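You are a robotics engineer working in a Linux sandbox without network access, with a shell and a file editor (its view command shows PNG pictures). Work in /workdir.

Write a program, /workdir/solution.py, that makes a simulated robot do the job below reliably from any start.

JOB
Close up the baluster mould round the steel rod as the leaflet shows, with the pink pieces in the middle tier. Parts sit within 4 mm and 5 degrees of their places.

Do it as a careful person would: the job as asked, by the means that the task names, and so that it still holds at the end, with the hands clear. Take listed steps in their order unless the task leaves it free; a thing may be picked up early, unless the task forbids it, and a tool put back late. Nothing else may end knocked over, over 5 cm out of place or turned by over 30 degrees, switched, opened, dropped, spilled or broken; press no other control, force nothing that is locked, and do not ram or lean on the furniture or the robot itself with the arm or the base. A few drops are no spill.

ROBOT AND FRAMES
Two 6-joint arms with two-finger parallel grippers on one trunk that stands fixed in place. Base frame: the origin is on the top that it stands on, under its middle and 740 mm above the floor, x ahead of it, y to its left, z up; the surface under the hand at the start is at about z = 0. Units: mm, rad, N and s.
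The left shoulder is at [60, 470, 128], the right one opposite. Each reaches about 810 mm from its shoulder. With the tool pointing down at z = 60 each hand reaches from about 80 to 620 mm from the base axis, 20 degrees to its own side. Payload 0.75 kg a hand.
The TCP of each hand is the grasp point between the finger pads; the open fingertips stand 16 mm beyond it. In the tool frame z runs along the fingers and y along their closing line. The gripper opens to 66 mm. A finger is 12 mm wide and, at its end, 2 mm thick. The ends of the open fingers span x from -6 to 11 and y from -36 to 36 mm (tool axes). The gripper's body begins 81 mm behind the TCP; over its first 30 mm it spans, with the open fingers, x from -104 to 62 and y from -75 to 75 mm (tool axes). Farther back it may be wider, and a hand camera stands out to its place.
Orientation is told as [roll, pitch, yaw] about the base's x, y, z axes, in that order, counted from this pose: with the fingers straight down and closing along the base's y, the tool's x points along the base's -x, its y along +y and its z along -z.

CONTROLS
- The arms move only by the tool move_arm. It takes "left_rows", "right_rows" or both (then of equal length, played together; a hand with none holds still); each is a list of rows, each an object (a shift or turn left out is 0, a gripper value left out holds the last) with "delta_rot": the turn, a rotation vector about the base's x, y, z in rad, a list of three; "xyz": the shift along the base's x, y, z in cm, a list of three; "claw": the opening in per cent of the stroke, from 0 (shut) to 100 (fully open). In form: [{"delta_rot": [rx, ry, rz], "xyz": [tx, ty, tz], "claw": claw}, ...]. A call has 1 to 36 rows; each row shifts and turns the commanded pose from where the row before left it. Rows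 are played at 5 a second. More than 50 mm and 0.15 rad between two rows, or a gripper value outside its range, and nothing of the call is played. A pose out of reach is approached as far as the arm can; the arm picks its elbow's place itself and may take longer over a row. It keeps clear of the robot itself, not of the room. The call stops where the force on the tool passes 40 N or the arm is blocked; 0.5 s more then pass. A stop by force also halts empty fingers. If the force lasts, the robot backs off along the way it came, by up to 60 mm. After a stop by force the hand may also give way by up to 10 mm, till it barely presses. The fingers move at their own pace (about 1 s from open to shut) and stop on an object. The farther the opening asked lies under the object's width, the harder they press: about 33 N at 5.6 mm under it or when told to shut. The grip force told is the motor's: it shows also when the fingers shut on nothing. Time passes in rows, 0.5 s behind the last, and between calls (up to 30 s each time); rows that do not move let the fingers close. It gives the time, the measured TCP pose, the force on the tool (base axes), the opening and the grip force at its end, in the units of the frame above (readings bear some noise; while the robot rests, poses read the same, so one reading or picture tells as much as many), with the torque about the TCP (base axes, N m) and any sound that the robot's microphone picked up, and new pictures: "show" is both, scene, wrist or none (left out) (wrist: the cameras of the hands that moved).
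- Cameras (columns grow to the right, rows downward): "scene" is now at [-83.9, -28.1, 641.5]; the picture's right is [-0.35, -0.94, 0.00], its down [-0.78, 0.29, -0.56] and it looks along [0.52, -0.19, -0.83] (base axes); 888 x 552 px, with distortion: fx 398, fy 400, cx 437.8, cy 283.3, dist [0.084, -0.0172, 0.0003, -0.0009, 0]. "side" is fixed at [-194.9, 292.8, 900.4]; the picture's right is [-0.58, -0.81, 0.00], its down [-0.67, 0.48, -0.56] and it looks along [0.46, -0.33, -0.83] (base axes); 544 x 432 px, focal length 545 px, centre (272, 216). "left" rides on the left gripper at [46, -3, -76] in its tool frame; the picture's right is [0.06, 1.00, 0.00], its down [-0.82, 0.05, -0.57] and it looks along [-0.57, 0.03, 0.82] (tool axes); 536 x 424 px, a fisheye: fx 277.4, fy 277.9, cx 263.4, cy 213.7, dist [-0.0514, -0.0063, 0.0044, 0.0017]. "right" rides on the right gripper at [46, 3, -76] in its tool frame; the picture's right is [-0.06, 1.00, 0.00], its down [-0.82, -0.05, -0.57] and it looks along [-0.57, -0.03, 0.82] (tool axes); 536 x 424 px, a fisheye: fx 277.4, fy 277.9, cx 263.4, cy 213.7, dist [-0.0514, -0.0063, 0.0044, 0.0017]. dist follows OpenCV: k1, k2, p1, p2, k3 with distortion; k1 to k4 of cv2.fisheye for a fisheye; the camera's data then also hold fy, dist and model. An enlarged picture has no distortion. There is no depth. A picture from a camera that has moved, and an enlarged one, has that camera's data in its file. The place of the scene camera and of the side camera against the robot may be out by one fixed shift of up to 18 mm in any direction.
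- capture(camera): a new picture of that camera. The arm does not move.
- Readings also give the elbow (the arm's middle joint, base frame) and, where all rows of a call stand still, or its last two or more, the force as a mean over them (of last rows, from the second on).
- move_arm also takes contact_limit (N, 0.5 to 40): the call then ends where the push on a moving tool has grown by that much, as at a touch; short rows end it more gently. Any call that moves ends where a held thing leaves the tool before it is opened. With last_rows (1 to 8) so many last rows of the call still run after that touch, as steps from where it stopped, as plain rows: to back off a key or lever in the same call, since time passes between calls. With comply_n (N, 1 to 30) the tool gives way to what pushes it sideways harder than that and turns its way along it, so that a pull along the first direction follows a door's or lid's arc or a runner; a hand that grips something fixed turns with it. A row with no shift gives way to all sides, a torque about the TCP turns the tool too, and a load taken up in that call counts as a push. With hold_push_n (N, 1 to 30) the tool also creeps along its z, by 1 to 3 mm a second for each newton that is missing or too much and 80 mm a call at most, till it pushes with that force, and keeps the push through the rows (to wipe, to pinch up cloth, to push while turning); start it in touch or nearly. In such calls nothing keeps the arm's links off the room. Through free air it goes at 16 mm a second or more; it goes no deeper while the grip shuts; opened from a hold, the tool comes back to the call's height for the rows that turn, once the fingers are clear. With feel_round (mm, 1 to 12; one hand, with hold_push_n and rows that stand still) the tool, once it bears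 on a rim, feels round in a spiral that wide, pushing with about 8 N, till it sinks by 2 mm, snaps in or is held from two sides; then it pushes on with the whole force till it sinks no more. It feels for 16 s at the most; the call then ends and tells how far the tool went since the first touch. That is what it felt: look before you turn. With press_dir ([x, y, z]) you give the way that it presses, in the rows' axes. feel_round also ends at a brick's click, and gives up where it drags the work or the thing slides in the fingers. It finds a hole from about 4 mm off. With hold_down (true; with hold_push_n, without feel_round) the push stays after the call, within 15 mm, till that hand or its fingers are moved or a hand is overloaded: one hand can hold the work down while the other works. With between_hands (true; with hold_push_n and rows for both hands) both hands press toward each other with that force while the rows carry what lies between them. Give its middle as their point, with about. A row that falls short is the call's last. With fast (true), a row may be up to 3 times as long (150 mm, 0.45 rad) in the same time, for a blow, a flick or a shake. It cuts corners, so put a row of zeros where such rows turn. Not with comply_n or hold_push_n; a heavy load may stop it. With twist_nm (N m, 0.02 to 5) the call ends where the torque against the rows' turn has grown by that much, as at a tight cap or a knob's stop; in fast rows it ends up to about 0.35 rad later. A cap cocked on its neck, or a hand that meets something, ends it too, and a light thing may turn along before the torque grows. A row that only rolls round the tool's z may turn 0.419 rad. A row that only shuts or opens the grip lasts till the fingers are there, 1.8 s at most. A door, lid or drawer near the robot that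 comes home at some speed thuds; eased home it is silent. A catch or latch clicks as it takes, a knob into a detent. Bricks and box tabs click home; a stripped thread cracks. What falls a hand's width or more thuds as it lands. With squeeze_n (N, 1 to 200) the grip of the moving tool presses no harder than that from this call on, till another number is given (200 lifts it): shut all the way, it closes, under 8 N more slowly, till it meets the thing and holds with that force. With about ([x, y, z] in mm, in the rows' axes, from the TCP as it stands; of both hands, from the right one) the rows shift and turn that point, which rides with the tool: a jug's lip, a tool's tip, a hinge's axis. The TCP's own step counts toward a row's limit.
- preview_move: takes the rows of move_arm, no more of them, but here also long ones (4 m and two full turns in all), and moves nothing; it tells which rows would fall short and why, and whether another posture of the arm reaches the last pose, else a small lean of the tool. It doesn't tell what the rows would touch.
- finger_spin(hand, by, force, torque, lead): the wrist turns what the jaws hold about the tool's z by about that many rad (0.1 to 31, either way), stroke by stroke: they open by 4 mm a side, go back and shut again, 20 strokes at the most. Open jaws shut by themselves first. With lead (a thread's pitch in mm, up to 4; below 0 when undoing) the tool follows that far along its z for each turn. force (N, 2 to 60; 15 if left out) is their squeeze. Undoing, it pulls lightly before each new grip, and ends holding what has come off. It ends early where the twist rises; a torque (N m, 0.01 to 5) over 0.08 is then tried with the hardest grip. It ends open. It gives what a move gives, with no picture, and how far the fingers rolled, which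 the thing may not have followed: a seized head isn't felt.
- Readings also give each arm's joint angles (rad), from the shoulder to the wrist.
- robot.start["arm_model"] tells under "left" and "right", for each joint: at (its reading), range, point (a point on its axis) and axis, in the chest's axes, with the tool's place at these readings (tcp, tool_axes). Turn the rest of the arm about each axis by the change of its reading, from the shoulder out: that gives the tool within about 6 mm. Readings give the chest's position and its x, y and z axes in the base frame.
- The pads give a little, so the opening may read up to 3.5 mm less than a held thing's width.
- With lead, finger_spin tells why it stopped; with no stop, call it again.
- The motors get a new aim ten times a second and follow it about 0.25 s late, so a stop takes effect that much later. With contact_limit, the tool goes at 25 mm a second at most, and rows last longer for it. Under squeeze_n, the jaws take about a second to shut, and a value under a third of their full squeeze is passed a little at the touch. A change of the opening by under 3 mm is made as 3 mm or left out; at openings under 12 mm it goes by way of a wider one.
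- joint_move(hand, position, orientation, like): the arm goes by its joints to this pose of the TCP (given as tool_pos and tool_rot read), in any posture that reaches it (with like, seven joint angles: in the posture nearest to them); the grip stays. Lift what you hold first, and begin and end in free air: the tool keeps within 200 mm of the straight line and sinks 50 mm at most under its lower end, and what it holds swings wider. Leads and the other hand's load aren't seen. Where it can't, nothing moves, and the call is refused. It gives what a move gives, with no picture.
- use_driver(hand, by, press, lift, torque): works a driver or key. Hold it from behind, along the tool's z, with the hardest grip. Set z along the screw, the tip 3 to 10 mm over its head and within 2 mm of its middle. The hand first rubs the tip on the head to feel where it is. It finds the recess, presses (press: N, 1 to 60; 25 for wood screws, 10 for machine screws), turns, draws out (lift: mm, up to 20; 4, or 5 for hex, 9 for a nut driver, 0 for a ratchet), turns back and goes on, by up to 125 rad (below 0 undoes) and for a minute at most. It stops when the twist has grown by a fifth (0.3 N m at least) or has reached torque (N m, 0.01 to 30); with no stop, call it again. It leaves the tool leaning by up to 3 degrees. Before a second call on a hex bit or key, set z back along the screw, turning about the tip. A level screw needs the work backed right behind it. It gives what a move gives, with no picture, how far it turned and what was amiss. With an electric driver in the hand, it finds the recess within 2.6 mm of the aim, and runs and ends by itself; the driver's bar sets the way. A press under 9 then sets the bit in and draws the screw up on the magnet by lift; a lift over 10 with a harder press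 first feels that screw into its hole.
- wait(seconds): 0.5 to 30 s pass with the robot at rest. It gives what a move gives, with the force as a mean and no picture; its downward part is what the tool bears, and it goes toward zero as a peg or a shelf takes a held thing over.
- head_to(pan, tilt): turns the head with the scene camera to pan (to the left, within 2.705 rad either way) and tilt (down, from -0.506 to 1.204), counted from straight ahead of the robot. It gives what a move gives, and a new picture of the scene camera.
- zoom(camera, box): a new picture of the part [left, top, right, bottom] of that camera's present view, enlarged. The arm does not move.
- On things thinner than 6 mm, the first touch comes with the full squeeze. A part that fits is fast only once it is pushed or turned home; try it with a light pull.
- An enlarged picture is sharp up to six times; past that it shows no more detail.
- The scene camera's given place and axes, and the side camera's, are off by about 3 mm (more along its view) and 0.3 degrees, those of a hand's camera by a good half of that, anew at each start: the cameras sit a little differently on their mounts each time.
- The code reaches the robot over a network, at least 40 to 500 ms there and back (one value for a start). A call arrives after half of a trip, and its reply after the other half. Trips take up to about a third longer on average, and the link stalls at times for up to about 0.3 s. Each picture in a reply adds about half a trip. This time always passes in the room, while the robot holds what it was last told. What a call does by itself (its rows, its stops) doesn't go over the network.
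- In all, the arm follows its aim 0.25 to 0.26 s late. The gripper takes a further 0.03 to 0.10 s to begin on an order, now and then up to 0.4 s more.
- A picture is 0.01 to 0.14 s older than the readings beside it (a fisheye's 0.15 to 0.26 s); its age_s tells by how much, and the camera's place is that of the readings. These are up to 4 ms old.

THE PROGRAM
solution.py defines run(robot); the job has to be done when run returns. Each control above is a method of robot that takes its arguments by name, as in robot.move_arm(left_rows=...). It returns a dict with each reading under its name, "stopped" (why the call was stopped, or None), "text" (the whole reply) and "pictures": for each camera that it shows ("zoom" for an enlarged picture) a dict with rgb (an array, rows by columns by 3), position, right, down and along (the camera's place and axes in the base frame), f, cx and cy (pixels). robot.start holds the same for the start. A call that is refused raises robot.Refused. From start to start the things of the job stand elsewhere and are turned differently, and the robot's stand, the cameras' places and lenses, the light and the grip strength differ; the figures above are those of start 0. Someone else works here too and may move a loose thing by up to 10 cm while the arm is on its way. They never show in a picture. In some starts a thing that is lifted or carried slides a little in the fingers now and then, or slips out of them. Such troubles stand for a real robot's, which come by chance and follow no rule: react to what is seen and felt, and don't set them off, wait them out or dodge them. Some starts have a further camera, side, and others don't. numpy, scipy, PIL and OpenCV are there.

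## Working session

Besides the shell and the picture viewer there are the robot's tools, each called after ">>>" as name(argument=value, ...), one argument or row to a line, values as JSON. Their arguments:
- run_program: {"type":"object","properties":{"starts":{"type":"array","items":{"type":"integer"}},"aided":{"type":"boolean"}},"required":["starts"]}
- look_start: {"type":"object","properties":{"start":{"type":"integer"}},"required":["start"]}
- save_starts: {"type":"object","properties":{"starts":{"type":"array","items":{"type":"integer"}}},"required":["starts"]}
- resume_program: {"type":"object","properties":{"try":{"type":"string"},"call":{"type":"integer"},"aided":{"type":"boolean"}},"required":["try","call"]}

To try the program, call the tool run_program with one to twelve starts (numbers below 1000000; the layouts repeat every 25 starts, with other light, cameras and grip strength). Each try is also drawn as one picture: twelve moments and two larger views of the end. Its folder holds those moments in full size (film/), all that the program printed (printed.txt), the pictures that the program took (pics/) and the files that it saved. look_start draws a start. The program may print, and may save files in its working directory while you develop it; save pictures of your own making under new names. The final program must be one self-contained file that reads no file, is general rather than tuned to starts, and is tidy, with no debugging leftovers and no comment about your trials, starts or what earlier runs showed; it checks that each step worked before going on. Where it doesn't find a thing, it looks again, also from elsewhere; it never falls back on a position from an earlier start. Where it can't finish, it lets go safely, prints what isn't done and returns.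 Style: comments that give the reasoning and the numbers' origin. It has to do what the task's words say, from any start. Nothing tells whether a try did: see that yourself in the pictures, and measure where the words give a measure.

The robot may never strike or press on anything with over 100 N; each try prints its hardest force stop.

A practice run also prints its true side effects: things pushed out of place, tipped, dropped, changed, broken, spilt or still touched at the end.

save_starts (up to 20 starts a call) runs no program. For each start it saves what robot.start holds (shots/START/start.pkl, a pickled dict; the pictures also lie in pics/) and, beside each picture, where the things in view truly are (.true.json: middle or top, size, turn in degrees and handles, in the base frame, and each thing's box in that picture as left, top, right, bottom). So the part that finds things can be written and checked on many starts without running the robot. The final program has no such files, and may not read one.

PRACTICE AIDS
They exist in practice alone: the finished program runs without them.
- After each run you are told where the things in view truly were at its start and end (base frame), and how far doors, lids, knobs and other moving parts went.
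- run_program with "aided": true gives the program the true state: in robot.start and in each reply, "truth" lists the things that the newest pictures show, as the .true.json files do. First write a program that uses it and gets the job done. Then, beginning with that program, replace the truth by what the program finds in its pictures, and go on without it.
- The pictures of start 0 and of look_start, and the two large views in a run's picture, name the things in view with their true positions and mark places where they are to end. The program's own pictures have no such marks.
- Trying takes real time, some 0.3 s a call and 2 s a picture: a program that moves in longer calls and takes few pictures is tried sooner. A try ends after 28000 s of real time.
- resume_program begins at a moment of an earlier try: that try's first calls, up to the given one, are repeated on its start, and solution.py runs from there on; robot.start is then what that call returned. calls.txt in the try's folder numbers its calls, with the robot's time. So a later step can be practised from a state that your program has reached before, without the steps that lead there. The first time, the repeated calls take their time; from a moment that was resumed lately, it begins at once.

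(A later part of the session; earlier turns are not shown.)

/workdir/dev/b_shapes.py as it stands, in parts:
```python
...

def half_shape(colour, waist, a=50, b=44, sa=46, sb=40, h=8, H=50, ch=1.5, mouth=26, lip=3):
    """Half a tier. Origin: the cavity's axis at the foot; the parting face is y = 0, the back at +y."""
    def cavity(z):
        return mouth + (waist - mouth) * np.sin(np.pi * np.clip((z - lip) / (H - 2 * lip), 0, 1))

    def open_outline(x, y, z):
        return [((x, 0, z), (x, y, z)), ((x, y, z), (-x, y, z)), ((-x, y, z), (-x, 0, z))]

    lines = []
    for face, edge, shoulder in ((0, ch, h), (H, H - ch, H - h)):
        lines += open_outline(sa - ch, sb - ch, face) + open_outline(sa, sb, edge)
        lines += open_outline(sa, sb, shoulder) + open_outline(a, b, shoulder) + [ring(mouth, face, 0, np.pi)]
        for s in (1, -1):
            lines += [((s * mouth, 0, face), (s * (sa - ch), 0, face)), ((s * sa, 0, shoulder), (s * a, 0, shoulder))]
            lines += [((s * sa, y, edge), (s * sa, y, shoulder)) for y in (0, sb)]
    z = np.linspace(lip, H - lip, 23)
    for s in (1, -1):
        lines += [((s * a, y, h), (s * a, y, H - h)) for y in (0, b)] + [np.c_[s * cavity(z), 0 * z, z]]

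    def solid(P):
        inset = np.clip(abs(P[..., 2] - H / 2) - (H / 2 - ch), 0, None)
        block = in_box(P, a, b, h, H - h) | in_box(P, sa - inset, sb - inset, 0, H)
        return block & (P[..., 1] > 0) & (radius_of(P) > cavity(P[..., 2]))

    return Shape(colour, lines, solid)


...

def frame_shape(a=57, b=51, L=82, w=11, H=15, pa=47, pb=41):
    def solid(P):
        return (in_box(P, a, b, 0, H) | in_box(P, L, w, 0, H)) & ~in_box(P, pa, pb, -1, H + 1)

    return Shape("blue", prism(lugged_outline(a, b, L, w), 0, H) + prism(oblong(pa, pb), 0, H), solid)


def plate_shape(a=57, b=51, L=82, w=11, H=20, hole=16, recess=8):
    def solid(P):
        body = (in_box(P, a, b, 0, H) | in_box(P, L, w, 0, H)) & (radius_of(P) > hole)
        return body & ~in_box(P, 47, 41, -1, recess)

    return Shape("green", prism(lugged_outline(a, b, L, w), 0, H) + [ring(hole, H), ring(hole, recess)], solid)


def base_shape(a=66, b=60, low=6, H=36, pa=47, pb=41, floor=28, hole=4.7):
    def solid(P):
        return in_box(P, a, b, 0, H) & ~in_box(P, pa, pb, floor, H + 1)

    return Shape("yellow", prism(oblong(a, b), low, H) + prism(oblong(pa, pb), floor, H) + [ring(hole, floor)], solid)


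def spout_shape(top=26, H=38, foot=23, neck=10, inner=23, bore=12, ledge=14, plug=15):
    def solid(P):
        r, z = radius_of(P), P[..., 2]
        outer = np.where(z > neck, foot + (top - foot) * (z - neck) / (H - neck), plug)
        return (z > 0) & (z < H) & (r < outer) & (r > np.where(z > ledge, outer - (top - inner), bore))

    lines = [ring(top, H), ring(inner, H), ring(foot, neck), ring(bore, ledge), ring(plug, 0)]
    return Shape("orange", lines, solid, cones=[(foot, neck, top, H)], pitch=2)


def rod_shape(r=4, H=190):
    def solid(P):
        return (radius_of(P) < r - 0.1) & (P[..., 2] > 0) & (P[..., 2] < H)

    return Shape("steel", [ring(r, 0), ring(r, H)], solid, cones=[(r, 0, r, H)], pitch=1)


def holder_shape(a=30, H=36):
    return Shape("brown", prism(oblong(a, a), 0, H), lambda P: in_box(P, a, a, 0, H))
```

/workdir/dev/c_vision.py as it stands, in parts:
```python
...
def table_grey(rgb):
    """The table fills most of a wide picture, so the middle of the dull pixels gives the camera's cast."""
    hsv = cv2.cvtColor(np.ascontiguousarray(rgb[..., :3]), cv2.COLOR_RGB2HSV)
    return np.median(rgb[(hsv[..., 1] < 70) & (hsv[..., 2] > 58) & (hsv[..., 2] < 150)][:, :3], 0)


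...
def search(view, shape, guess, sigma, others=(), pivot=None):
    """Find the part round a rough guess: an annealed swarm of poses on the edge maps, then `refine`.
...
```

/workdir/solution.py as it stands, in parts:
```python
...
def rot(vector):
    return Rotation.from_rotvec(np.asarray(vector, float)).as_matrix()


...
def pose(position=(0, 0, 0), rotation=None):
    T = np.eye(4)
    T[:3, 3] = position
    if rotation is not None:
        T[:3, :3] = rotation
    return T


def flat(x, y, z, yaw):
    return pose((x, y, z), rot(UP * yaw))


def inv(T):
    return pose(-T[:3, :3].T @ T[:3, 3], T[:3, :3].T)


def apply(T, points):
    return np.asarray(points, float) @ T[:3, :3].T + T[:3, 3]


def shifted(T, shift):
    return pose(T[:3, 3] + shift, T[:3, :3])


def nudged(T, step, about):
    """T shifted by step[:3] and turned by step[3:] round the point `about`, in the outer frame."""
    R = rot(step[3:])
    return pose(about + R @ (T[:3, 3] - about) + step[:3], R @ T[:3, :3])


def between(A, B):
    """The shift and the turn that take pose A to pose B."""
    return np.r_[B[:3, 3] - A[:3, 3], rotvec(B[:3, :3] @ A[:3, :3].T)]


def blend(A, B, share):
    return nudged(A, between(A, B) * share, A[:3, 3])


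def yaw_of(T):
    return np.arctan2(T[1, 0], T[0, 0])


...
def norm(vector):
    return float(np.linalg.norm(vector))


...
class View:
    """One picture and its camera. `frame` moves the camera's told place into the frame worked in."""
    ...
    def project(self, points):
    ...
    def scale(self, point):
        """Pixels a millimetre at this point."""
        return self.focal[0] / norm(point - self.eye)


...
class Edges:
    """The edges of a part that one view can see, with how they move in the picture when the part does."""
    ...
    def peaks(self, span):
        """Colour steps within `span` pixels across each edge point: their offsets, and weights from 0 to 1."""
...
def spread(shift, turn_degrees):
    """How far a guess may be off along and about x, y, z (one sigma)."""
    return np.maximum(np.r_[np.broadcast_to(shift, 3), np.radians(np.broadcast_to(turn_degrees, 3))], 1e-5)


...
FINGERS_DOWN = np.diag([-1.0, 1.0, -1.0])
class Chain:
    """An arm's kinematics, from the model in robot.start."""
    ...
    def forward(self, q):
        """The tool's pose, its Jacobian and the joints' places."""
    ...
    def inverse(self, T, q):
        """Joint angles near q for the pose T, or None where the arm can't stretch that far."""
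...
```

```bash
cd /workdir; python3 - <<'E'
s=open('dev/b_shapes.py').read()
s=s.replace("a=50, b=44, sa=46, sb=40, h=8, H=50, ch=1.5, mouth=26, lip=3","a=50.03, b=43.87, sa=46.04, sb=39.86, h=8, H=50, ch=1.5, mouth=25.82, lip=4")
s=s.replace("a=57, b=51, L=82, w=11, H=15, pa=47, pb=41","a=56.74, b=50.75, L=81.75, w=10.8, H=14.4, pa=46.97, pb=40.93")
s=s.replace("a=57, b=51, L=82, w=11, H=20, hole=16, recess=8","a=56.75, b=50.74, L=81.8, w=10.85, H=19.43, hole=15.85, recess=8.7")
s=s.replace("a=66, b=60, low=6, H=36, pa=47, pb=41, floor=28, hole=4.7","a=65.77, b=59.78, low=8.2, H=36.8, pa=47.02, pb=40.93, floor=30, hole=4.4")
s=s.replace("top=26, H=38, foot=23, neck=10, inner=23, bore=12, ledge=14, plug=15","top=26, H=38, foot=23, neck=10, inner=22.9, bore=12.3, ledge=12.1, plug=15")
s+='''class Hand:
    """The gripper as a solid in the tool frame, measured on pictures of it. The tips are at z = 16."""

    middle, reach = np.array([0.0, 0.0, -100.0]), 150.0
    RAIL = ((-24, -75, -100), (24, 75, -74))
    WRIST = ((-30, -32, -230), (30, 32, -100))
    CAMERA = ((24, -14, -94), (62, 14, -72))
    MOUNT = ((-110, -24, -137), (-55, 24, -86))
    BRACKET = ((-55, -12, -125), (-24, 12, -98))

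    def __init__(self, opening, boxes=(RAIL, WRIST, CAMERA, MOUNT, BRACKET)):
        self.opening, self.boxes = opening, boxes

    def finger(self, back):
        """Half width, inner and outer face of a finger, `back` mm behind its tip."""
        half = self.opening / 2
        return np.minimum(5.5 + 0.34 * back, 29), half + 0.1 * back, half + 2 + np.minimum(0.45 * back, 24)

    def solid(self, P):
        back = 16 - P[..., 2]
        width, inner, outer = self.finger(back)
        across = abs(P[..., 1])
        hit = (back > -1) & (back < 92) & (abs(P[..., 0]) < width + 1) & (across > inner - 1) & (across < outer + 1)
        for low, high in self.boxes:
            hit |= np.all((P > low) & (P < high), -1)
        return hit

    def finger_points(self):
        back = np.arange(0, 92, 7.0)
        width, inner, outer = self.finger(back)
        return np.concatenate([np.c_[a * width, s * y, 16 - back]
                               for a in (-1, 0, 1) for s in (-1, 1) for y in (inner, outer)])

    def body_points(self):
        return np.concatenate([box_points(low, high, 16) for low, high in self.boxes])


def box_points(low, high, pitch):
    axes = [np.linspace(a, b, int((b - a) / pitch) + 2) for a, b in zip(low, high)]
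    grid = np.stack(np.meshgrid(*axes), -1).reshape(-1, 3)
    return grid[np.any((grid == low) | (grid == high), 1)]


WHITE, PINK = half_shape("white", 17), half_shape("pink", 34)
FRAME, PLATE, BASE, SPOUT = frame_shape(), plate_shape(), base_shape(), spout_shape()
ROD, HOLDER = rod_shape(), holder_shape()


'''
open('dev/b_shapes.py','w').write(s)
E
cat > dev/e_arm.py <<'E'
class Unfinished(Exception):
    """A step that can't be done."""


class Friction:
    """How far each joint trails its command: `middle` plus or minus `half`, by the way it last slid.

    Both drift with posture and load, so a small Kalman filter per joint follows them.
    """

    HALF = np.array([2, 16, 5, 2, 2, 1]) * 1e-3  # rad, from slow steps to and fro
    NOISE = np.array([1.2, 1.5, 2, 2.5, 2.5, 2.5]) * 1e-3

    def __init__(self):
        self.state = np.c_[np.zeros(6), self.HALF]
        self.doubt = np.array([np.diag([0.008, 0.35 * h]) ** 2 for h in self.HALF])

    def lead(self, way):
        return self.state[:, 0] + way * self.state[:, 1]

    def unsettle(self, middle, half=0.0):
        self.doubt[:, 0, 0] += np.square(middle)
        self.doubt[:, 1, 1] += np.square(half * self.HALF)

    def learn(self, way, lag, travel):
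        self.unsettle(0.0008 + 0.02 * np.minimum(travel, 0.3), 0.04 + 0.5 * np.minimum(travel, 0.3))
        for j in np.flatnonzero(way):
            h = np.array([1.0, way[j]])
            gain = self.doubt[j] @ h / (h @ self.doubt[j] @ h + self.NOISE[j] ** 2)
            self.state[j] += gain * (lag[j] - h @ self.state[j])
            self.doubt[j] -= np.outer(gain, h @ self.doubt[j])
        self.state[:, 1] = np.clip(self.state[:, 1], 0.2 * self.HALF, 2.2 * self.HALF)


class Arm:
    """One arm. `read` is the tool's pose by the motors, `true` the same corrected by the last pictures."""

    def __init__(self, robot, side):
        self.robot, self.side = robot, side
        self.chain = Chain(robot.start, side)
        self.friction = Friction()
        self.q = self.chain.zero
        self.error = np.zeros(6)
        self.note(robot.start)
        self.command = self.read
        self.grey = table_grey(robot.start["pictures"][side]["rgb"])

    def note(self, reply):
        turn = Rotation.from_euler("xyz", reply[self.side + "_tool_rot"]).as_matrix()
        self.read = pose(reply[self.side + "_tool_pos"], turn @ FINGERS_DOWN)
        q = self.chain.inverse(self.read, self.q)
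        self.q = np.array(reply[self.side + "_joint angles"])[self.chain.live] if q is None else q
        self.opening = reply[self.side + "_opening"]
        self.squeeze = reply[self.side + "_finger_force"]
        self.reply = reply

    @property
    def true(self):
        return self.corrected(self.read)

    def corrected(self, read):
        return nudged(read, self.error, read[:3, 3])

    def to_read(self, true):
        return nudged(true, -self.error, true[:3, 3])

    def is_at(self, true):
        self.error = between(self.read, true)

    def play(self, commands, gap=None, **options):
        """Send the commanded joint angles as rows; a step too long for one row is split."""
        rows, poses = [], []
        last = self.command
        for q in commands:
            goal = self.chain.forward(q)[0]
            step = between(last, goal)
            count = int(max(norm(step[:3]) / 48, norm(step[3:]) / 0.145)) + 1
            for k in range(count):
                rows.append({"xyz": (step[:3] / count / 10).tolist(), "delta_rot": (step[3:] / count).tolist()})
                poses.append(blend(last, goal, (k + 1) / count))
            last = goal
        if gap is not None:
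            rows[0]["claw"] = float(np.clip(gap / 0.66, 0, 100))
        for first in range(0, len(rows), 36):
            reply = self.robot.move_arm(**{self.side + "_rows": rows[first:first + 36]}, **options)
            self.note(reply)
            self.command = poses[first:first + 36][-1]
            if reply["stopped"]:
                print(f"{self.side} arm stopped: {reply['stopped']}")
                self.command = self.read
                self.friction.unsettle(0.01)
                return False
        return True

    def follow(self, path, gap=None, learn=True, rest=True, **options):
        """Go through the joint angles of `path`, leading each joint by its friction."""
        began, last, way, commands = self.q, self.q, np.zeros(6), []
        for q in path:
            moving = abs(q - last) > 0.0005
            way = np.where(moving, np.sign(q - last), way)
            last = np.where(moving, q, last)
            commands.append(q + self.friction.lead(way))
        peak = commands[-1]
        commands += [peak]
        if rest:  # a joint left at the edge of its friction band creeps on; in the middle it stays put
            commands += [peak, path[-1] + self.friction.lead(0.3 * way)]
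        done = self.play(commands, gap, **options)
        if done and learn:
            self.friction.learn(way, peak - self.q, abs(self.q - began))
        return done

    def joints(self, true, near=None):
        q = self.chain.inverse(self.to_read(true), self.q if near is None else near)
        if q is None:
            raise Unfinished(f"the {self.side} arm can't reach {true[:3, 3].round()}")
        return q

    def line(self, true, pace):
        """Joint angles along the straight way to a pose, `pace` mm a row."""
        start, path = self.true, [self.q]
        step = between(start, true)
        count = int(max(norm(step[:3]), 250 * norm(step[3:])) / pace) + 1
        for k in range(count):
            path.append(self.joints(blend(start, true, (k + 1) / count), path[-1]))
        return path[1:]

    def miss(self, true, point):
        """How far a point of the tool frame (mm) and the tool's turn (degrees) are from a pose."""
        return norm(apply(true, point) - apply(self.true, point)), np.degrees(norm(between(self.true, true)[3:]))

    def move(self, true, within=2.0, pace=20, point=(0, 0, 16), gap=None, tries=6):
        """Go straight to a pose, and correct till the readings have `point` that near its goal."""
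        for _ in range(tries):
            if not self.follow(self.line(true, pace), gap):
                return False
            gap = None
            shift, turn = self.miss(true, point)
            if shift < within and turn < 0.25 + 0.3 * within:
                return True
        return False

    def grip(self, gap, **options):
        reply = self.robot.move_arm(**{self.side + "_rows": [{"claw": float(np.clip(gap / 0.66, 0, 100))}, {}]}, **options)
        self.note(reply)

    def view(self, picture):
        return View(picture, self.true @ inv(self.read), self.grey)

    def look(self):
        reply = self.robot.capture(camera=self.side)
        self.note(reply)
        return self.view(reply["pictures"][self.side])


E
cat > dev/x2.py <<'E'
from PIL import Image
np.set_printoptions(precision=1,suppress=True,linewidth=200)
def ps(T): return f"{T[:3,3]} rot{np.degrees(Rotation.from_matrix(T[:3,:3]).as_euler('ZYX')[::-1])}"
def dd(A,B): return between(A,B)*[1,1,1,57.3,57.3,57.3]
NP=[0]
def save(view,items,others,name):
    im=view.rgb.copy()
    for shape,T in items:
        e=Edges(view,shape,T,others,apply(T,shape.middle))
        if not len(e.pixels): continue
        off,st=e.peaks(4); ok=(st*np.exp(-.5*off**2)).max(1)>0.4
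        for p,o in zip(e.pixels,ok): cv2.circle(im,tuple(np.round(p*16).astype(int)),10,(0,255,0) if o else (255,0,0),-1,cv2.LINE_AA,4)
    NP[0]+=1; Image.fromarray(im).save(f'o{NP[0]:03d}_{name}.jpg',quality=90)
def half_grasp(side,theta,phi,tip,flip=True):
    R=rot([-np.radians(phi),0,0])@rot([0,side*np.radians(theta),0])@np.diag([-1.,1,-1])
    if (side>0)!=flip: R=R@rot([0,0,np.pi])
    return pose(np.array([side*tip[0],tip[1],tip[2]])-16*R[:,2],R)
def run(robot):
    s=robot.start; arm=Arm(robot,'left'); grey=table_grey(s['pictures']['scene']['rgb']); C=np.eye(4)
    def zoom(P,w):
        v=View(s['pictures']['scene'],C); p=v.project(P); w=w*v.scale(P); h=w*v.size[1]/v.size[0]
        return View(robot.zoom(camera='scene',box=[int(p[0]-w/2),int(p[1]-h/2),int(p[0]+w/2),int(p[1]+h/2)])['pictures']['zoom'],C,grey)
    B=flat(320,0,0,-np.pi/2); f=search(zoom(B[:3,3],260),BASE,B,spread(10,1)); C=flat(f.T[0,3],f.T[1,3],0,yaw_of(f.T))@inv(f.T)
    def goto(T):
        best=None
        for q6 in(-2.5,0,2.5):
            q=arm.chain.inverse(arm.to_read(T),np.r_[arm.q[:3],0,1.2,q6])
            if q is not None and abs(q[5])<3.0: best=q
        n=int(abs(best-arm.q).max()/0.1)+3
        arm.follow(list(np.linspace(arm.q,best,n)[1:]),gap=50)
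    arm.move(shifted(arm.true,[-100,0,30]),within=10)
    for name,S,ctr,cases in(('white',WHITE,[289,187],[(25,15,(-2,33,38)),(35,15,(-4,33,38)),(35,0,(-4,33,38))]),('pink',PINK,[234,323],[(25,10,(-2,34.5,38)),(35,10,(-4,34.5,38)),(35,0,(-4,34.5,38))])):
        t=min(s['truth'],key=lambda t:norm(np.array(t['centre'][:2])-ctr)); T=flat(*t['centre'][:2],0,np.radians(t['yaw']))@pose((0,-22,0))
        for theta,phi,tip in cases:
            G=half_grasp(-1,theta,phi,tip); print('==',name,theta,phi,tip)
            goto(shifted(T@G,[0,60,130]))
            v=zoom(apply(T,S.middle),200); f=search(v,S,T,spread((8,8,1),(.3,.3,4)),[(Hand(50),arm.true)]); T=f.T; print('scene',ps(T),round(f.support,2))
            for k,(back,sig) in enumerate(((80,spread(10,3)),(35,spread(3,1)),(0,spread(2,.7)))):
                goal=T@G@pose((0,0,-back)); t0=arm.reply['time_s']
                ok=arm.move(goal,within=(3,1,.7)[k],gap=36)
                m=arm.miss(goal,(0,0,16)); v=arm.look(); oth=[(Hand(arm.opening,()),arm.true)]
                f=search(v,S,T,sig,oth,pivot=arm.true[:3,3]); save(v,[(S,f.T)],oth,'hand')
                arm.is_at(T@inv(f.T)@arm.true); print(' back',back,ok,np.round(m,2),'t',round(arm.reply['time_s']-t0,1),'sup',round(f.support,2),f.count,'err',arm.error*[1,1,1,57.3,57.3,57.3],'off',dd(goal,arm.true))
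            arm.move(goal,within=.7)
            arm.grip(0); print(' grip',arm.opening,arm.squeeze)
            H=inv(G)
            for lift in(0,25):
                if lift: arm.friction.unsettle(.006); arm.move(shifted(arm.true,[0,0,lift]),within=2,pace=8)
                v=arm.look(); oth=[(Hand(arm.opening,()),arm.true)]
                f=search(v,S,arm.true@H,spread(2,4),oth); save(v,[(S,f.T)],oth,'held'); H=inv(arm.true)@f.T
                v=zoom(apply(f.T,S.middle),200); oth=[(Hand(arm.opening),arm.true)]; g=search(v,S,f.T,spread(3,2),oth)
                print(' lift',lift,'open',arm.opening,'grasp now',dd(G,inv(H)),'sup',round(f.support,2),'scene',dd(T,g.T),round(g.support,2),'scene-hand',dd(f.T,g.T))
            save(v,[(S,g.T)],oth,'scene'); arm.is_at(g.T@inv(H))
            arm.move(shifted(T,[0,0,4])@inv(H),within=1,pace=6); arm.follow(arm.line(shifted(T,[0,0,-2])@inv(H),2),learn=False)
            arm.grip(arm.opening+8); arm.friction.unsettle(.006); arm.move(arm.true@pose((0,0,-60)),within=5,pace=10)
            print(' friction',arm.friction.state.T*1e3)
E
cat dev/[a-e]_*.py dev/x2.py > solution.py
```

```text
(no output)
```

>>> run_program(
  starts=[4],
  aided=true,
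)

```text
start 4: the program crashed; ended at 14 s after 7 calls; force stops 0; side effects: none; picture: runs/006_start4/film.png
truly, at the start (base frame, mm): steel rod middle [482.0, 307.0, 101.0], turned -88.0 degrees; white mould piece middle [157.0, 144.0, 25.0], turned -93.0 degrees; white mould piece middle [413.0, 364.0, 25.0], turned 89.0 degrees; blue frame middle [275.0, -183.0, 8.0], turned -15.0 degrees; pink mould piece middle [234.0, 323.0, 25.0], turned -101.0 degrees; pink mould piece middle [467.0, 159.0, 25.0], turned 101.0 degrees; blue frame middle [249.0, -396.0, 8.0], turned -161.0 degrees; white mould piece middle [289.0, 187.0, 25.0], turned -78.0 degrees; white mould piece middle [322.0, 360.0, 25.0], turned 79.0 degrees; green top plate middle [466.0, -203.0, 10.0], turned -93.0 degrees; pouring spout middle [473.0, -2.0, 19.0], turned -168.0 degrees; rod holder middle [482.0, 307.0, 18.0], turned -88.0 degrees; drying plaster roundel middle [680.0, 550.0, 13.0], turned -90.0 degrees; leaflet middle [646.0, 63.0, 133.0], turned -93.0 degrees
truly, at the end (base frame, mm): steel rod middle [482.0, 307.0, 101.0], turned -88.0 degrees; white mould piece middle [157.0, 144.0, 25.0], turned -93.0 degrees; white mould piece middle [413.0, 364.0, 25.0], turned 89.0 degrees; blue frame middle [275.0, -183.0, 8.0], turned -15.0 degrees; pink mould piece middle [234.0, 323.0, 25.0], turned -101.0 degrees; pink mould piece middle [467.0, 159.0, 25.0], turned 101.0 degrees; blue frame middle [249.0, -396.0, 8.0], turned -161.0 degrees; white mould piece middle [289.0, 187.0, 25.0], turned -78.0 degrees; white mould piece middle [322.0, 360.0, 25.0], turned 79.0 degrees; green top plate middle [466.0, -203.0, 10.0], turned -93.0 degrees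; pouring spout middle [473.0, -2.0, 19.0], turned -168.0 degrees; rod holder middle [482.0, 307.0, 18.0], turned -88.0 degrees; leaflet middle [646.0, 63.0, 133.0], turned -93.0 degrees
== white 25 15 (-2, 33, 38)
scene [264.8 170.9  -0.4] rot[ -0.1  -0.  -77.7] 0.82
Traceback (most recent call last):
  File "solution.py", line 742, in run
    m=arm.miss(goal,(0,0,16)); v=arm.look(); oth=[(Hand(arm.opening,()),arm.true)]
                                 ~~~~~~~~^^
  File "solution.py", line 698, in look
    self.note(reply)
    ~~~~~~~~~^^^^^^^
  File "solution.py", line 596, in note
    turn = Rotation.from_euler("xyz", reply[self.side + "_tool_rot"]).as_matrix()
                                      ~~~~~^^^^^^^^^^^^^^^^^^^^^^^^^
KeyError: 'left_tool_rot'
```

```bash
cd /workdir; d=$(ls -d runs/* | tail -1); head -c 5500 $d/printed.txt
```

```text
== white 25 15 (-2, 33, 38)
scene [264.8 170.9  -0.4] rot[ -0.1  -0.  -77.7] 0.82
Traceback (most recent call last):
  File "solution.py", line 742, in run
    m=arm.miss(goal,(0,0,16)); v=arm.look(); oth=[(Hand(arm.opening,()),arm.true)]
                                 ~~~~~~~~^^
  File "solution.py", line 698, in look
    self.note(reply)
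    ~~~~~~~~~^^^^^^^
  File "solution.py", line 596, in note
    turn = Rotation.from_euler("xyz", reply[self.side + "_tool_rot"]).as_matrix()
                                      ~~~~~^^^^^^^^^^^^^^^^^^^^^^^^^
KeyError: 'left_tool_rot'
```

```bash
cd /workdir; python3 - <<'E'
s=open('dev/e_arm.py').read()
s=s.replace('reply = self.robot.capture(camera=self.side)','reply = self.robot.move_arm(**{self.side + "_rows": [{}]}, show="wrist")')
open('dev/e_arm.py','w').write(s)
E
cat dev/[a-e]_*.py dev/x2.py > solution.py
```

```text
(no output)
```

>>> run_program(
  starts=[4],
  aided=true,
)

```text
start 4: the program ran to its end; ended at 329 s after 191 calls; force stops 0; side effects: none; picture: runs/007_start4/film.png
truly, at the start (base frame, mm): steel rod middle [482.0, 307.0, 101.0], turned -88.0 degrees; white mould piece middle [157.0, 144.0, 25.0], turned -93.0 degrees; white mould piece middle [413.0, 364.0, 25.0], turned 89.0 degrees; blue frame middle [275.0, -183.0, 8.0], turned -15.0 degrees; pink mould piece middle [234.0, 323.0, 25.0], turned -101.0 degrees; pink mould piece middle [467.0, 159.0, 25.0], turned 101.0 degrees; blue frame middle [249.0, -396.0, 8.0], turned -161.0 degrees; white mould piece middle [289.0, 187.0, 25.0], turned -78.0 degrees; white mould piece middle [322.0, 360.0, 25.0], turned 79.0 degrees; green top plate middle [466.0, -203.0, 10.0], turned -93.0 degrees; pouring spout middle [473.0, -2.0, 19.0], turned -168.0 degrees; rod holder middle [482.0, 307.0, 18.0], turned -88.0 degrees; drying plaster roundel middle [680.0, 550.0, 13.0], turned -90.0 degrees; leaflet middle [646.0, 63.0, 133.0], turned -93.0 degrees
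truly, at the end (base frame, mm): steel rod middle [482.0, 307.0, 101.0], turned -88.0 degrees; white mould piece middle [157.0, 144.0, 25.0], turned -93.0 degrees; white mould piece middle [413.0, 364.0, 25.0], turned 89.0 degrees; blue frame middle [275.0, -183.0, 8.0], turned -15.0 degrees; pink mould piece middle [239.0, 313.0, 25.0], turned -100.0 degrees; pink mould piece middle [467.0, 159.0, 25.0], turned 101.0 degrees; blue frame middle [249.0, -396.0, 8.0], turned -161.0 degrees; white mould piece middle [290.0, 186.0, 25.0], turned -78.0 degrees; white mould piece middle [322.0, 360.0, 25.0], turned 79.0 degrees; green top plate middle [466.0, -203.0, 10.0], turned -93.0 degrees; pouring spout middle [473.0, -2.0, 19.0], turned -168.0 degrees; rod holder middle [482.0, 307.0, 18.0], turned -88.0 degrees
[   0.     0.  -101.2] 0.83
 back 80 True [2.9 0.7] t 4.0 sup 0.78 342 err [-3.7 -7.3 -5.8  2.7 -0.4 -0.7] off [ 0.2  3.2 -3.4  1.   1.1  0.5]
 back 35 True [0.3 0.1] t 5.1 sup 0.84 342 err [-3.9 -7.8 -5.1  2.7 -0.5 -1.1] off [-0.  -0.2  0.9  0.  -0.2 -0.4]
 back 0 True [0.3 0.1] t 9.6 sup 0.83 341 err [-4.  -8.4 -4.8  2.4 -0.6 -1.4] off [-0.1 -0.5  0.1 -0.2 -0.1 -0.2]
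 grip 19.7 30.4
 lift 0 open 19.7 grasp now [-1.   0.1  0.5  5.4 -0.4  0.2] sup 0.67 scene [-1.9  0.1  1.7  0.3  1.6 -0.3] 0.86 scene-hand [ 2.7 -1.2 -1.4 -1.3 -3.5 -0. ]
 lift 25 open 13.4 grasp now [ 0.4 -5.8  5.2 30.5  9.4 -2.4] sup 0.81 scene [-19.7  -5.4  45.3  -3.6  31.9   2.9] 0.86 scene-hand [ 0.1 -0.   0.6  0.   0.3  0.4]
 friction [[-30.   14.3   9.2  54.7 -17.9 -71.3]
 [  0.6  12.4   7.4   2.8   2.4   2.2]]
== pink 35 10 (-4, 34.5, 38)
scene [213.4 309.4  -0.3] rot[  -0.    -0.  -100.8] 0.83
 back 80 True [1.1 0.3] t 4.0 sup 0.76 391 err [ -5.9 -10.2  -4.3   4.   -0.   -1.3] off [-2.5 -1.2  0.6  1.3  0.2 -0.5]
 back 35 True [0.9 0.3] t 6.6 sup 0.92 318 err [-6.8 -9.3 -5.3  3.1  0.  -1.5] off [-0.1  1.1 -0.9 -0.9 -0.  -0.5]
 back 0 True [0.5 0.3] t 6.5 sup 0.84 342 err [-6.7 -9.3 -5.4  2.7 -0.1 -1.7] off [-0.  -0.1  0.  -0.2  0.  -0.2]
 grip 20.8 30.1
 lift 0 open 20.6 grasp now [-0.8  0.2  0.1  1.1  0.   1.1] sup 0.87 scene [-1.   0.8  1.2  0.3  1.4 -1.3] 0.86 scene-hand [-0.2 -0.   0.2 -0.1  0.3 -0.2]
 lift 25 open 17.6 grasp now [-0.5 -1.8  2.5 13.9  8.7  1.7] sup 0.85 scene [-10.7  -4.1  35.4  -6.1  15.9  -1.4] 0.85 scene-hand [ 0.4  0.   0.3 -0.3  0.4  0.2]
 friction [[ -7.7  15.8   5.1  33.7 -15.  -40.1]
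 [  2.   12.3   6.6   3.2   2.6   2.2]]
== pink 35 0 (-4, 34.5, 38)
scene [213.9 306.2  -0.7] rot[  0.  -0. -99.] 0.83
 back 80 True [1.  0.3] t 4.0 sup 0.75 285 err [ -6.1 -10.1  -4.5   3.9   0.1  -0.9] off [-0.  -1.4  1.9  1.4 -0.1  0.3]
 back 35 True [1.  0.2] t 11.5 sup 0.84 233 err [-6.3 -9.6 -5.5  3.1  0.3 -1.4] off [ 0.5  1.2 -0.8 -0.8 -0.1 -0.4]
 back 0 False [0.9 0.1] t 11.2 sup 0.88 243 err [-6.8 -9.9 -5.5  2.6  0.2 -1.6] off [ 0.6 -0.  -0.4 -0.5  0.  -0.3]
 grip 19.1 29.9
 lift 0 open 19.1 grasp now [-0.3  0.8  0.3  0.4  0.   2.6] sup 0.84 scene [-0.7  1.9  0.8  0.1  0.4 -2.8] 0.87 scene-hand [ 0.3 -0.4  0.6 -0.2 -0.  -0. ]
 lift 25 open 19.1 grasp now [-0.3  0.9  0.2  0.6  0.   2.6] sup 0.85 scene [ 1.4  2.6 24.   0.1  0.3 -2.8] 0.88 scene-hand [ 1.3  0.1 -0.  -0.1 -0.1  0.3]
 friction [[-18.4  18.9   1.7  28.5  -5.4 -42.3]
 [  2.4   9.8   7.4   2.5   3.    2.2]]
```

```bash
cd /workdir; d=$(ls -d runs/* | tail -1); head -c 4500 $d/printed.txt
```

```text
== white 25 15 (-2, 33, 38)
scene [264.8 170.9  -0.4] rot[ -0.1  -0.  -77.7] 0.82
 back 80 True [0.2 0.2] t 5.5 sup 0.63 344 err [-12.1 -12.2  -2.    4.2  -8.8  -0.8] off [-12.2 -12.1  -2.2   4.2  -9.1  -0.8]
 back 35 True [0.5 0.2] t 6.7 sup 0.8 348 err [-5.6 -9.6 -6.5  2.2 -1.2 -1. ] off [ 6.4  2.  -4.4 -1.8  7.4 -0.1]
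 back 0 True [0.7 0.2] t 9.9 sup 0.79 349 err [ -4.8 -10.6  -5.5   2.   -0.9  -1.3] off [ 0.5 -1.6  1.2 -0.   0.4 -0.2]
 grip 22.3 30.1
 lift 0 open 22.3 grasp now [-1.1  2.   0.4  0.9  0.  -4. ] sup 0.79 scene [-0.3 -4.1  0.9 -0.2  0.9  4.3] 0.83 scene-hand [ 0.1 -0.2  0.7 -0.1  0.  -0. ]
 lift 25 open 22.1 grasp now [-1.2  1.9  0.7  1.7  0.3 -3.7] sup 0.8 scene [ 1.1 -5.3 26.6 -0.7  1.4  4.4] 0.83 scene-hand [ 0.8 -0.2  0.3 -0.  -0.1  0.2]
 friction [[ -7.3  -0.8  12.6  37.7 -25.4 -38.1]
 [  1.8  16.    8.2   2.4   2.3   1.8]]
== white 35 15 (-4, 33, 38)
scene [264.2 171.4  -0.4] rot[ -0.1  -0.  -77.8] 0.81
 back 80 True [0.5 0.3] t 7.2 sup 0.81 398 err [ -4.9 -12.6  -4.2   4.1  -0.2  -1.5] off [-0.7 -1.6  0.8  2.2  1.1 -0.6]
 back 35 True [0.7 0.5] t 5.0 sup 0.8 325 err [ -6.6 -11.4  -6.    2.6  -0.3  -1.5] off [-1.3  1.6 -1.5 -1.3  0.   0.5]
 back 0 False [0.9 0.1] t 11.3 sup 0.84 337 err [ -7.  -11.4  -5.8   2.2  -0.5  -1.6] off [-0.5 -0.5 -0.6 -0.3 -0.1 -0.2]
 grip 22.7 30.0
 lift 0 open 22.5 grasp now [-0.5  2.   0.8  1.5 -0.4 -4.3] sup 0.85 scene [-1.  -4.7  1.2 -0.4  1.3  4.5] 0.82 scene-hand [ 0.4 -0.3  0.2 -0.3 -0.1  0. ]
 lift 25 open 21.8 grasp now [-0.9  1.6  1.8  3.8 -0.3 -4.4] sup 0.82 scene [-1.5 -4.9 27.3 -1.1  3.5  4.6] 0.83 scene-hand [ 1.  -0.3  0.1 -0.3 -0.2  0.3]
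 friction [[-11.3   0.9   9.8  44.  -11.9 -54.8]
 [  2.   12.7   8.8   3.    2.2   2. ]]
== white 35 0 (-4, 33, 38)
scene [264.1 170.6   0. ] rot[ -0.   -0.  -77.7] 0.81
 back 80 True [1.5 0.9] t 4.0 sup 0.74 281 err [ -4.5 -13.   -2.3   3.   -1.   -0.9] off [ 0.3 -1.8  3.5  1.8 -0.   0.7]
 back 35 False [1.  0.3] t 11.6 sup 0.86 227 err [ -5.4 -12.9  -3.4   2.2  -0.7  -1.3] off [-1.2  0.7 -1.3 -0.7  0.2 -0.7]
 back 0 False [1.5 0.3] t 11.4 sup 0.89 237 err [ -6.2 -13.1  -3.7   1.7  -0.7  -1.5] off [-2.1  0.2 -1.1 -0.2  0.1 -0.3]
 grip 22.5 29.2
 lift 0 open 22.5 grasp now [-1.5  1.5  0.3 -0.2 -0.2 -0.8] sup 0.91 scene [-0.4 -1.1  0.1  0.  -0.1  0.9] 0.77 scene-hand [ 0.3 -0.1  0.2 -0.2 -0.1  0. ]
 lift 25 open 22.1 grasp now [-1.9  2.3  1.1 -2.6  0.  -1.8] sup 0.91 scene [ 4.5 -2.3 22.9  0.1 -3.1  1.9] 0.77 scene-hand [ 1.4  0.3 -0.1 -0.2 -0.3  0.2]
 friction [[-10.6   1.9  18.6  63.8 -16.1 -72. ]
 [  2.1  15.4   6.8   4.4   2.3   2.2]]
== pink 25 10 (-2, 34.5, 38)
scene [209.8 315.3  -0.9] rot[   0.     0.  -101.2] 0.83
 back 80 True [2.9 0.7] t 4.0 sup 0.78 342 err [-3.7 -7.3 -5.8  2.7 -0.4 -0.7] off [ 0.2  3.2 -3.4  1.   1.1  0.5]
 back 35 True [0.3 0.1] t 5.1 sup 0.84 342 err [-3.9 -7.8 -5.1  2.7 -0.5 -1.1] off [-0.  -0.2  0.9  0.  -0.2 -0.4]
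 back 0 True [0.3 0.1] t 9.6 sup 0.83 341 err [-4.  -8.4 -4.8  2.4 -0.6 -1.4] off [-0.1 -0.5  0.1 -0.2 -0.1 -0.2]
 grip 19.7 30.4
 lift 0 open 19.7 grasp now [-1.   0.1  0.5  5.4 -0.4  0.2] sup 0.67 scene [-1.9  0.1  1.7  0.3  1.6 -0.3] 0.86 scene-hand [ 2.7 -1.2 -1.4 -1.3 -3.5 -0. ]
 lift 25 open 13.4 grasp now [ 0.4 -5.8  5.2 30.5  9.4 -2.4] sup 0.81 scene [-19.7  -5.4  45.3  -3.6  31.9   2.9] 0.86 scene-hand [ 0.1 -0.   0.6  0.   0.3  0.4]
 friction [[-30.   14.3   9.2  54.7 -17.9 -71.3]
 [  0.6  12.4   7.4   2.8   2.4   2.2]]
== pink 35 10 (-4, 34.5, 38)
scene [213.4 309.4  -0.3] rot[  -0.    -0.  -100.8] 0.83
 back 80 True [1.1 0.3] t 4.0 sup 0.76 391 err [ -5.9 -10.2  -4.3   4.   -0.   -1.3] off [-2.5 -1.2  0.6  1.3  0.2 -0.5]
 back 35 True [0.9 0.3] t 6.6 sup 0.92 318 err [-6.8 -9.3 -5.3  3.1  0.  -1.5] off [-0.1  1.1 -0.9 -0.9 -0.  -0.5]
 back 0 True [0.5 0.3] t 6.5 sup 0.84 342 err [-6.7 -9.3 -5.4  2.7 -0.1 -1.7] off [-0.  -0.1  0.  -0.2  0.  -0.2]
 grip 20.8 30.1
 lift 0 open 20.6 grasp now [-0.8  0.2  0.1  1.1  0.   1.1] sup 0.87 scene [-1.   0.8  1.2  0.3  1.4 -1.3] 0.86 scene-hand [-0.2 -0.   0.2 -0.1  0.3 -0.2]
 lift 25 open 17.6 grasp now [-0.5 -1.8  2.5 13.9  8.7  1.7] sup 0.85 scene [-10.7  -4.1  35.4  -6.1  15.9  -1.4] 0.85 scene-hand [ 0.4  0.   0.3 -0.3  0.4  0.2]
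 friction [[ -7.7  15.8   5.1  33.7 -15.  -40.1]
 [  2.   12.3   6.6   3.2   2.6   2.2]]
== pink 35 0 (-4, 34.5, 38)
scene [213.9 306.2  -0.7] rot[  0.  -0. -99.] 0.83
 back 80 True [1.  0.3] t 4.0 sup 0.75 285 err [ -6.1 -10.1  -4.5   3.9   0.1  -0.9] off [-0.  -1.4  1.9  1.4 -0.1  0.3]
 back 35
```

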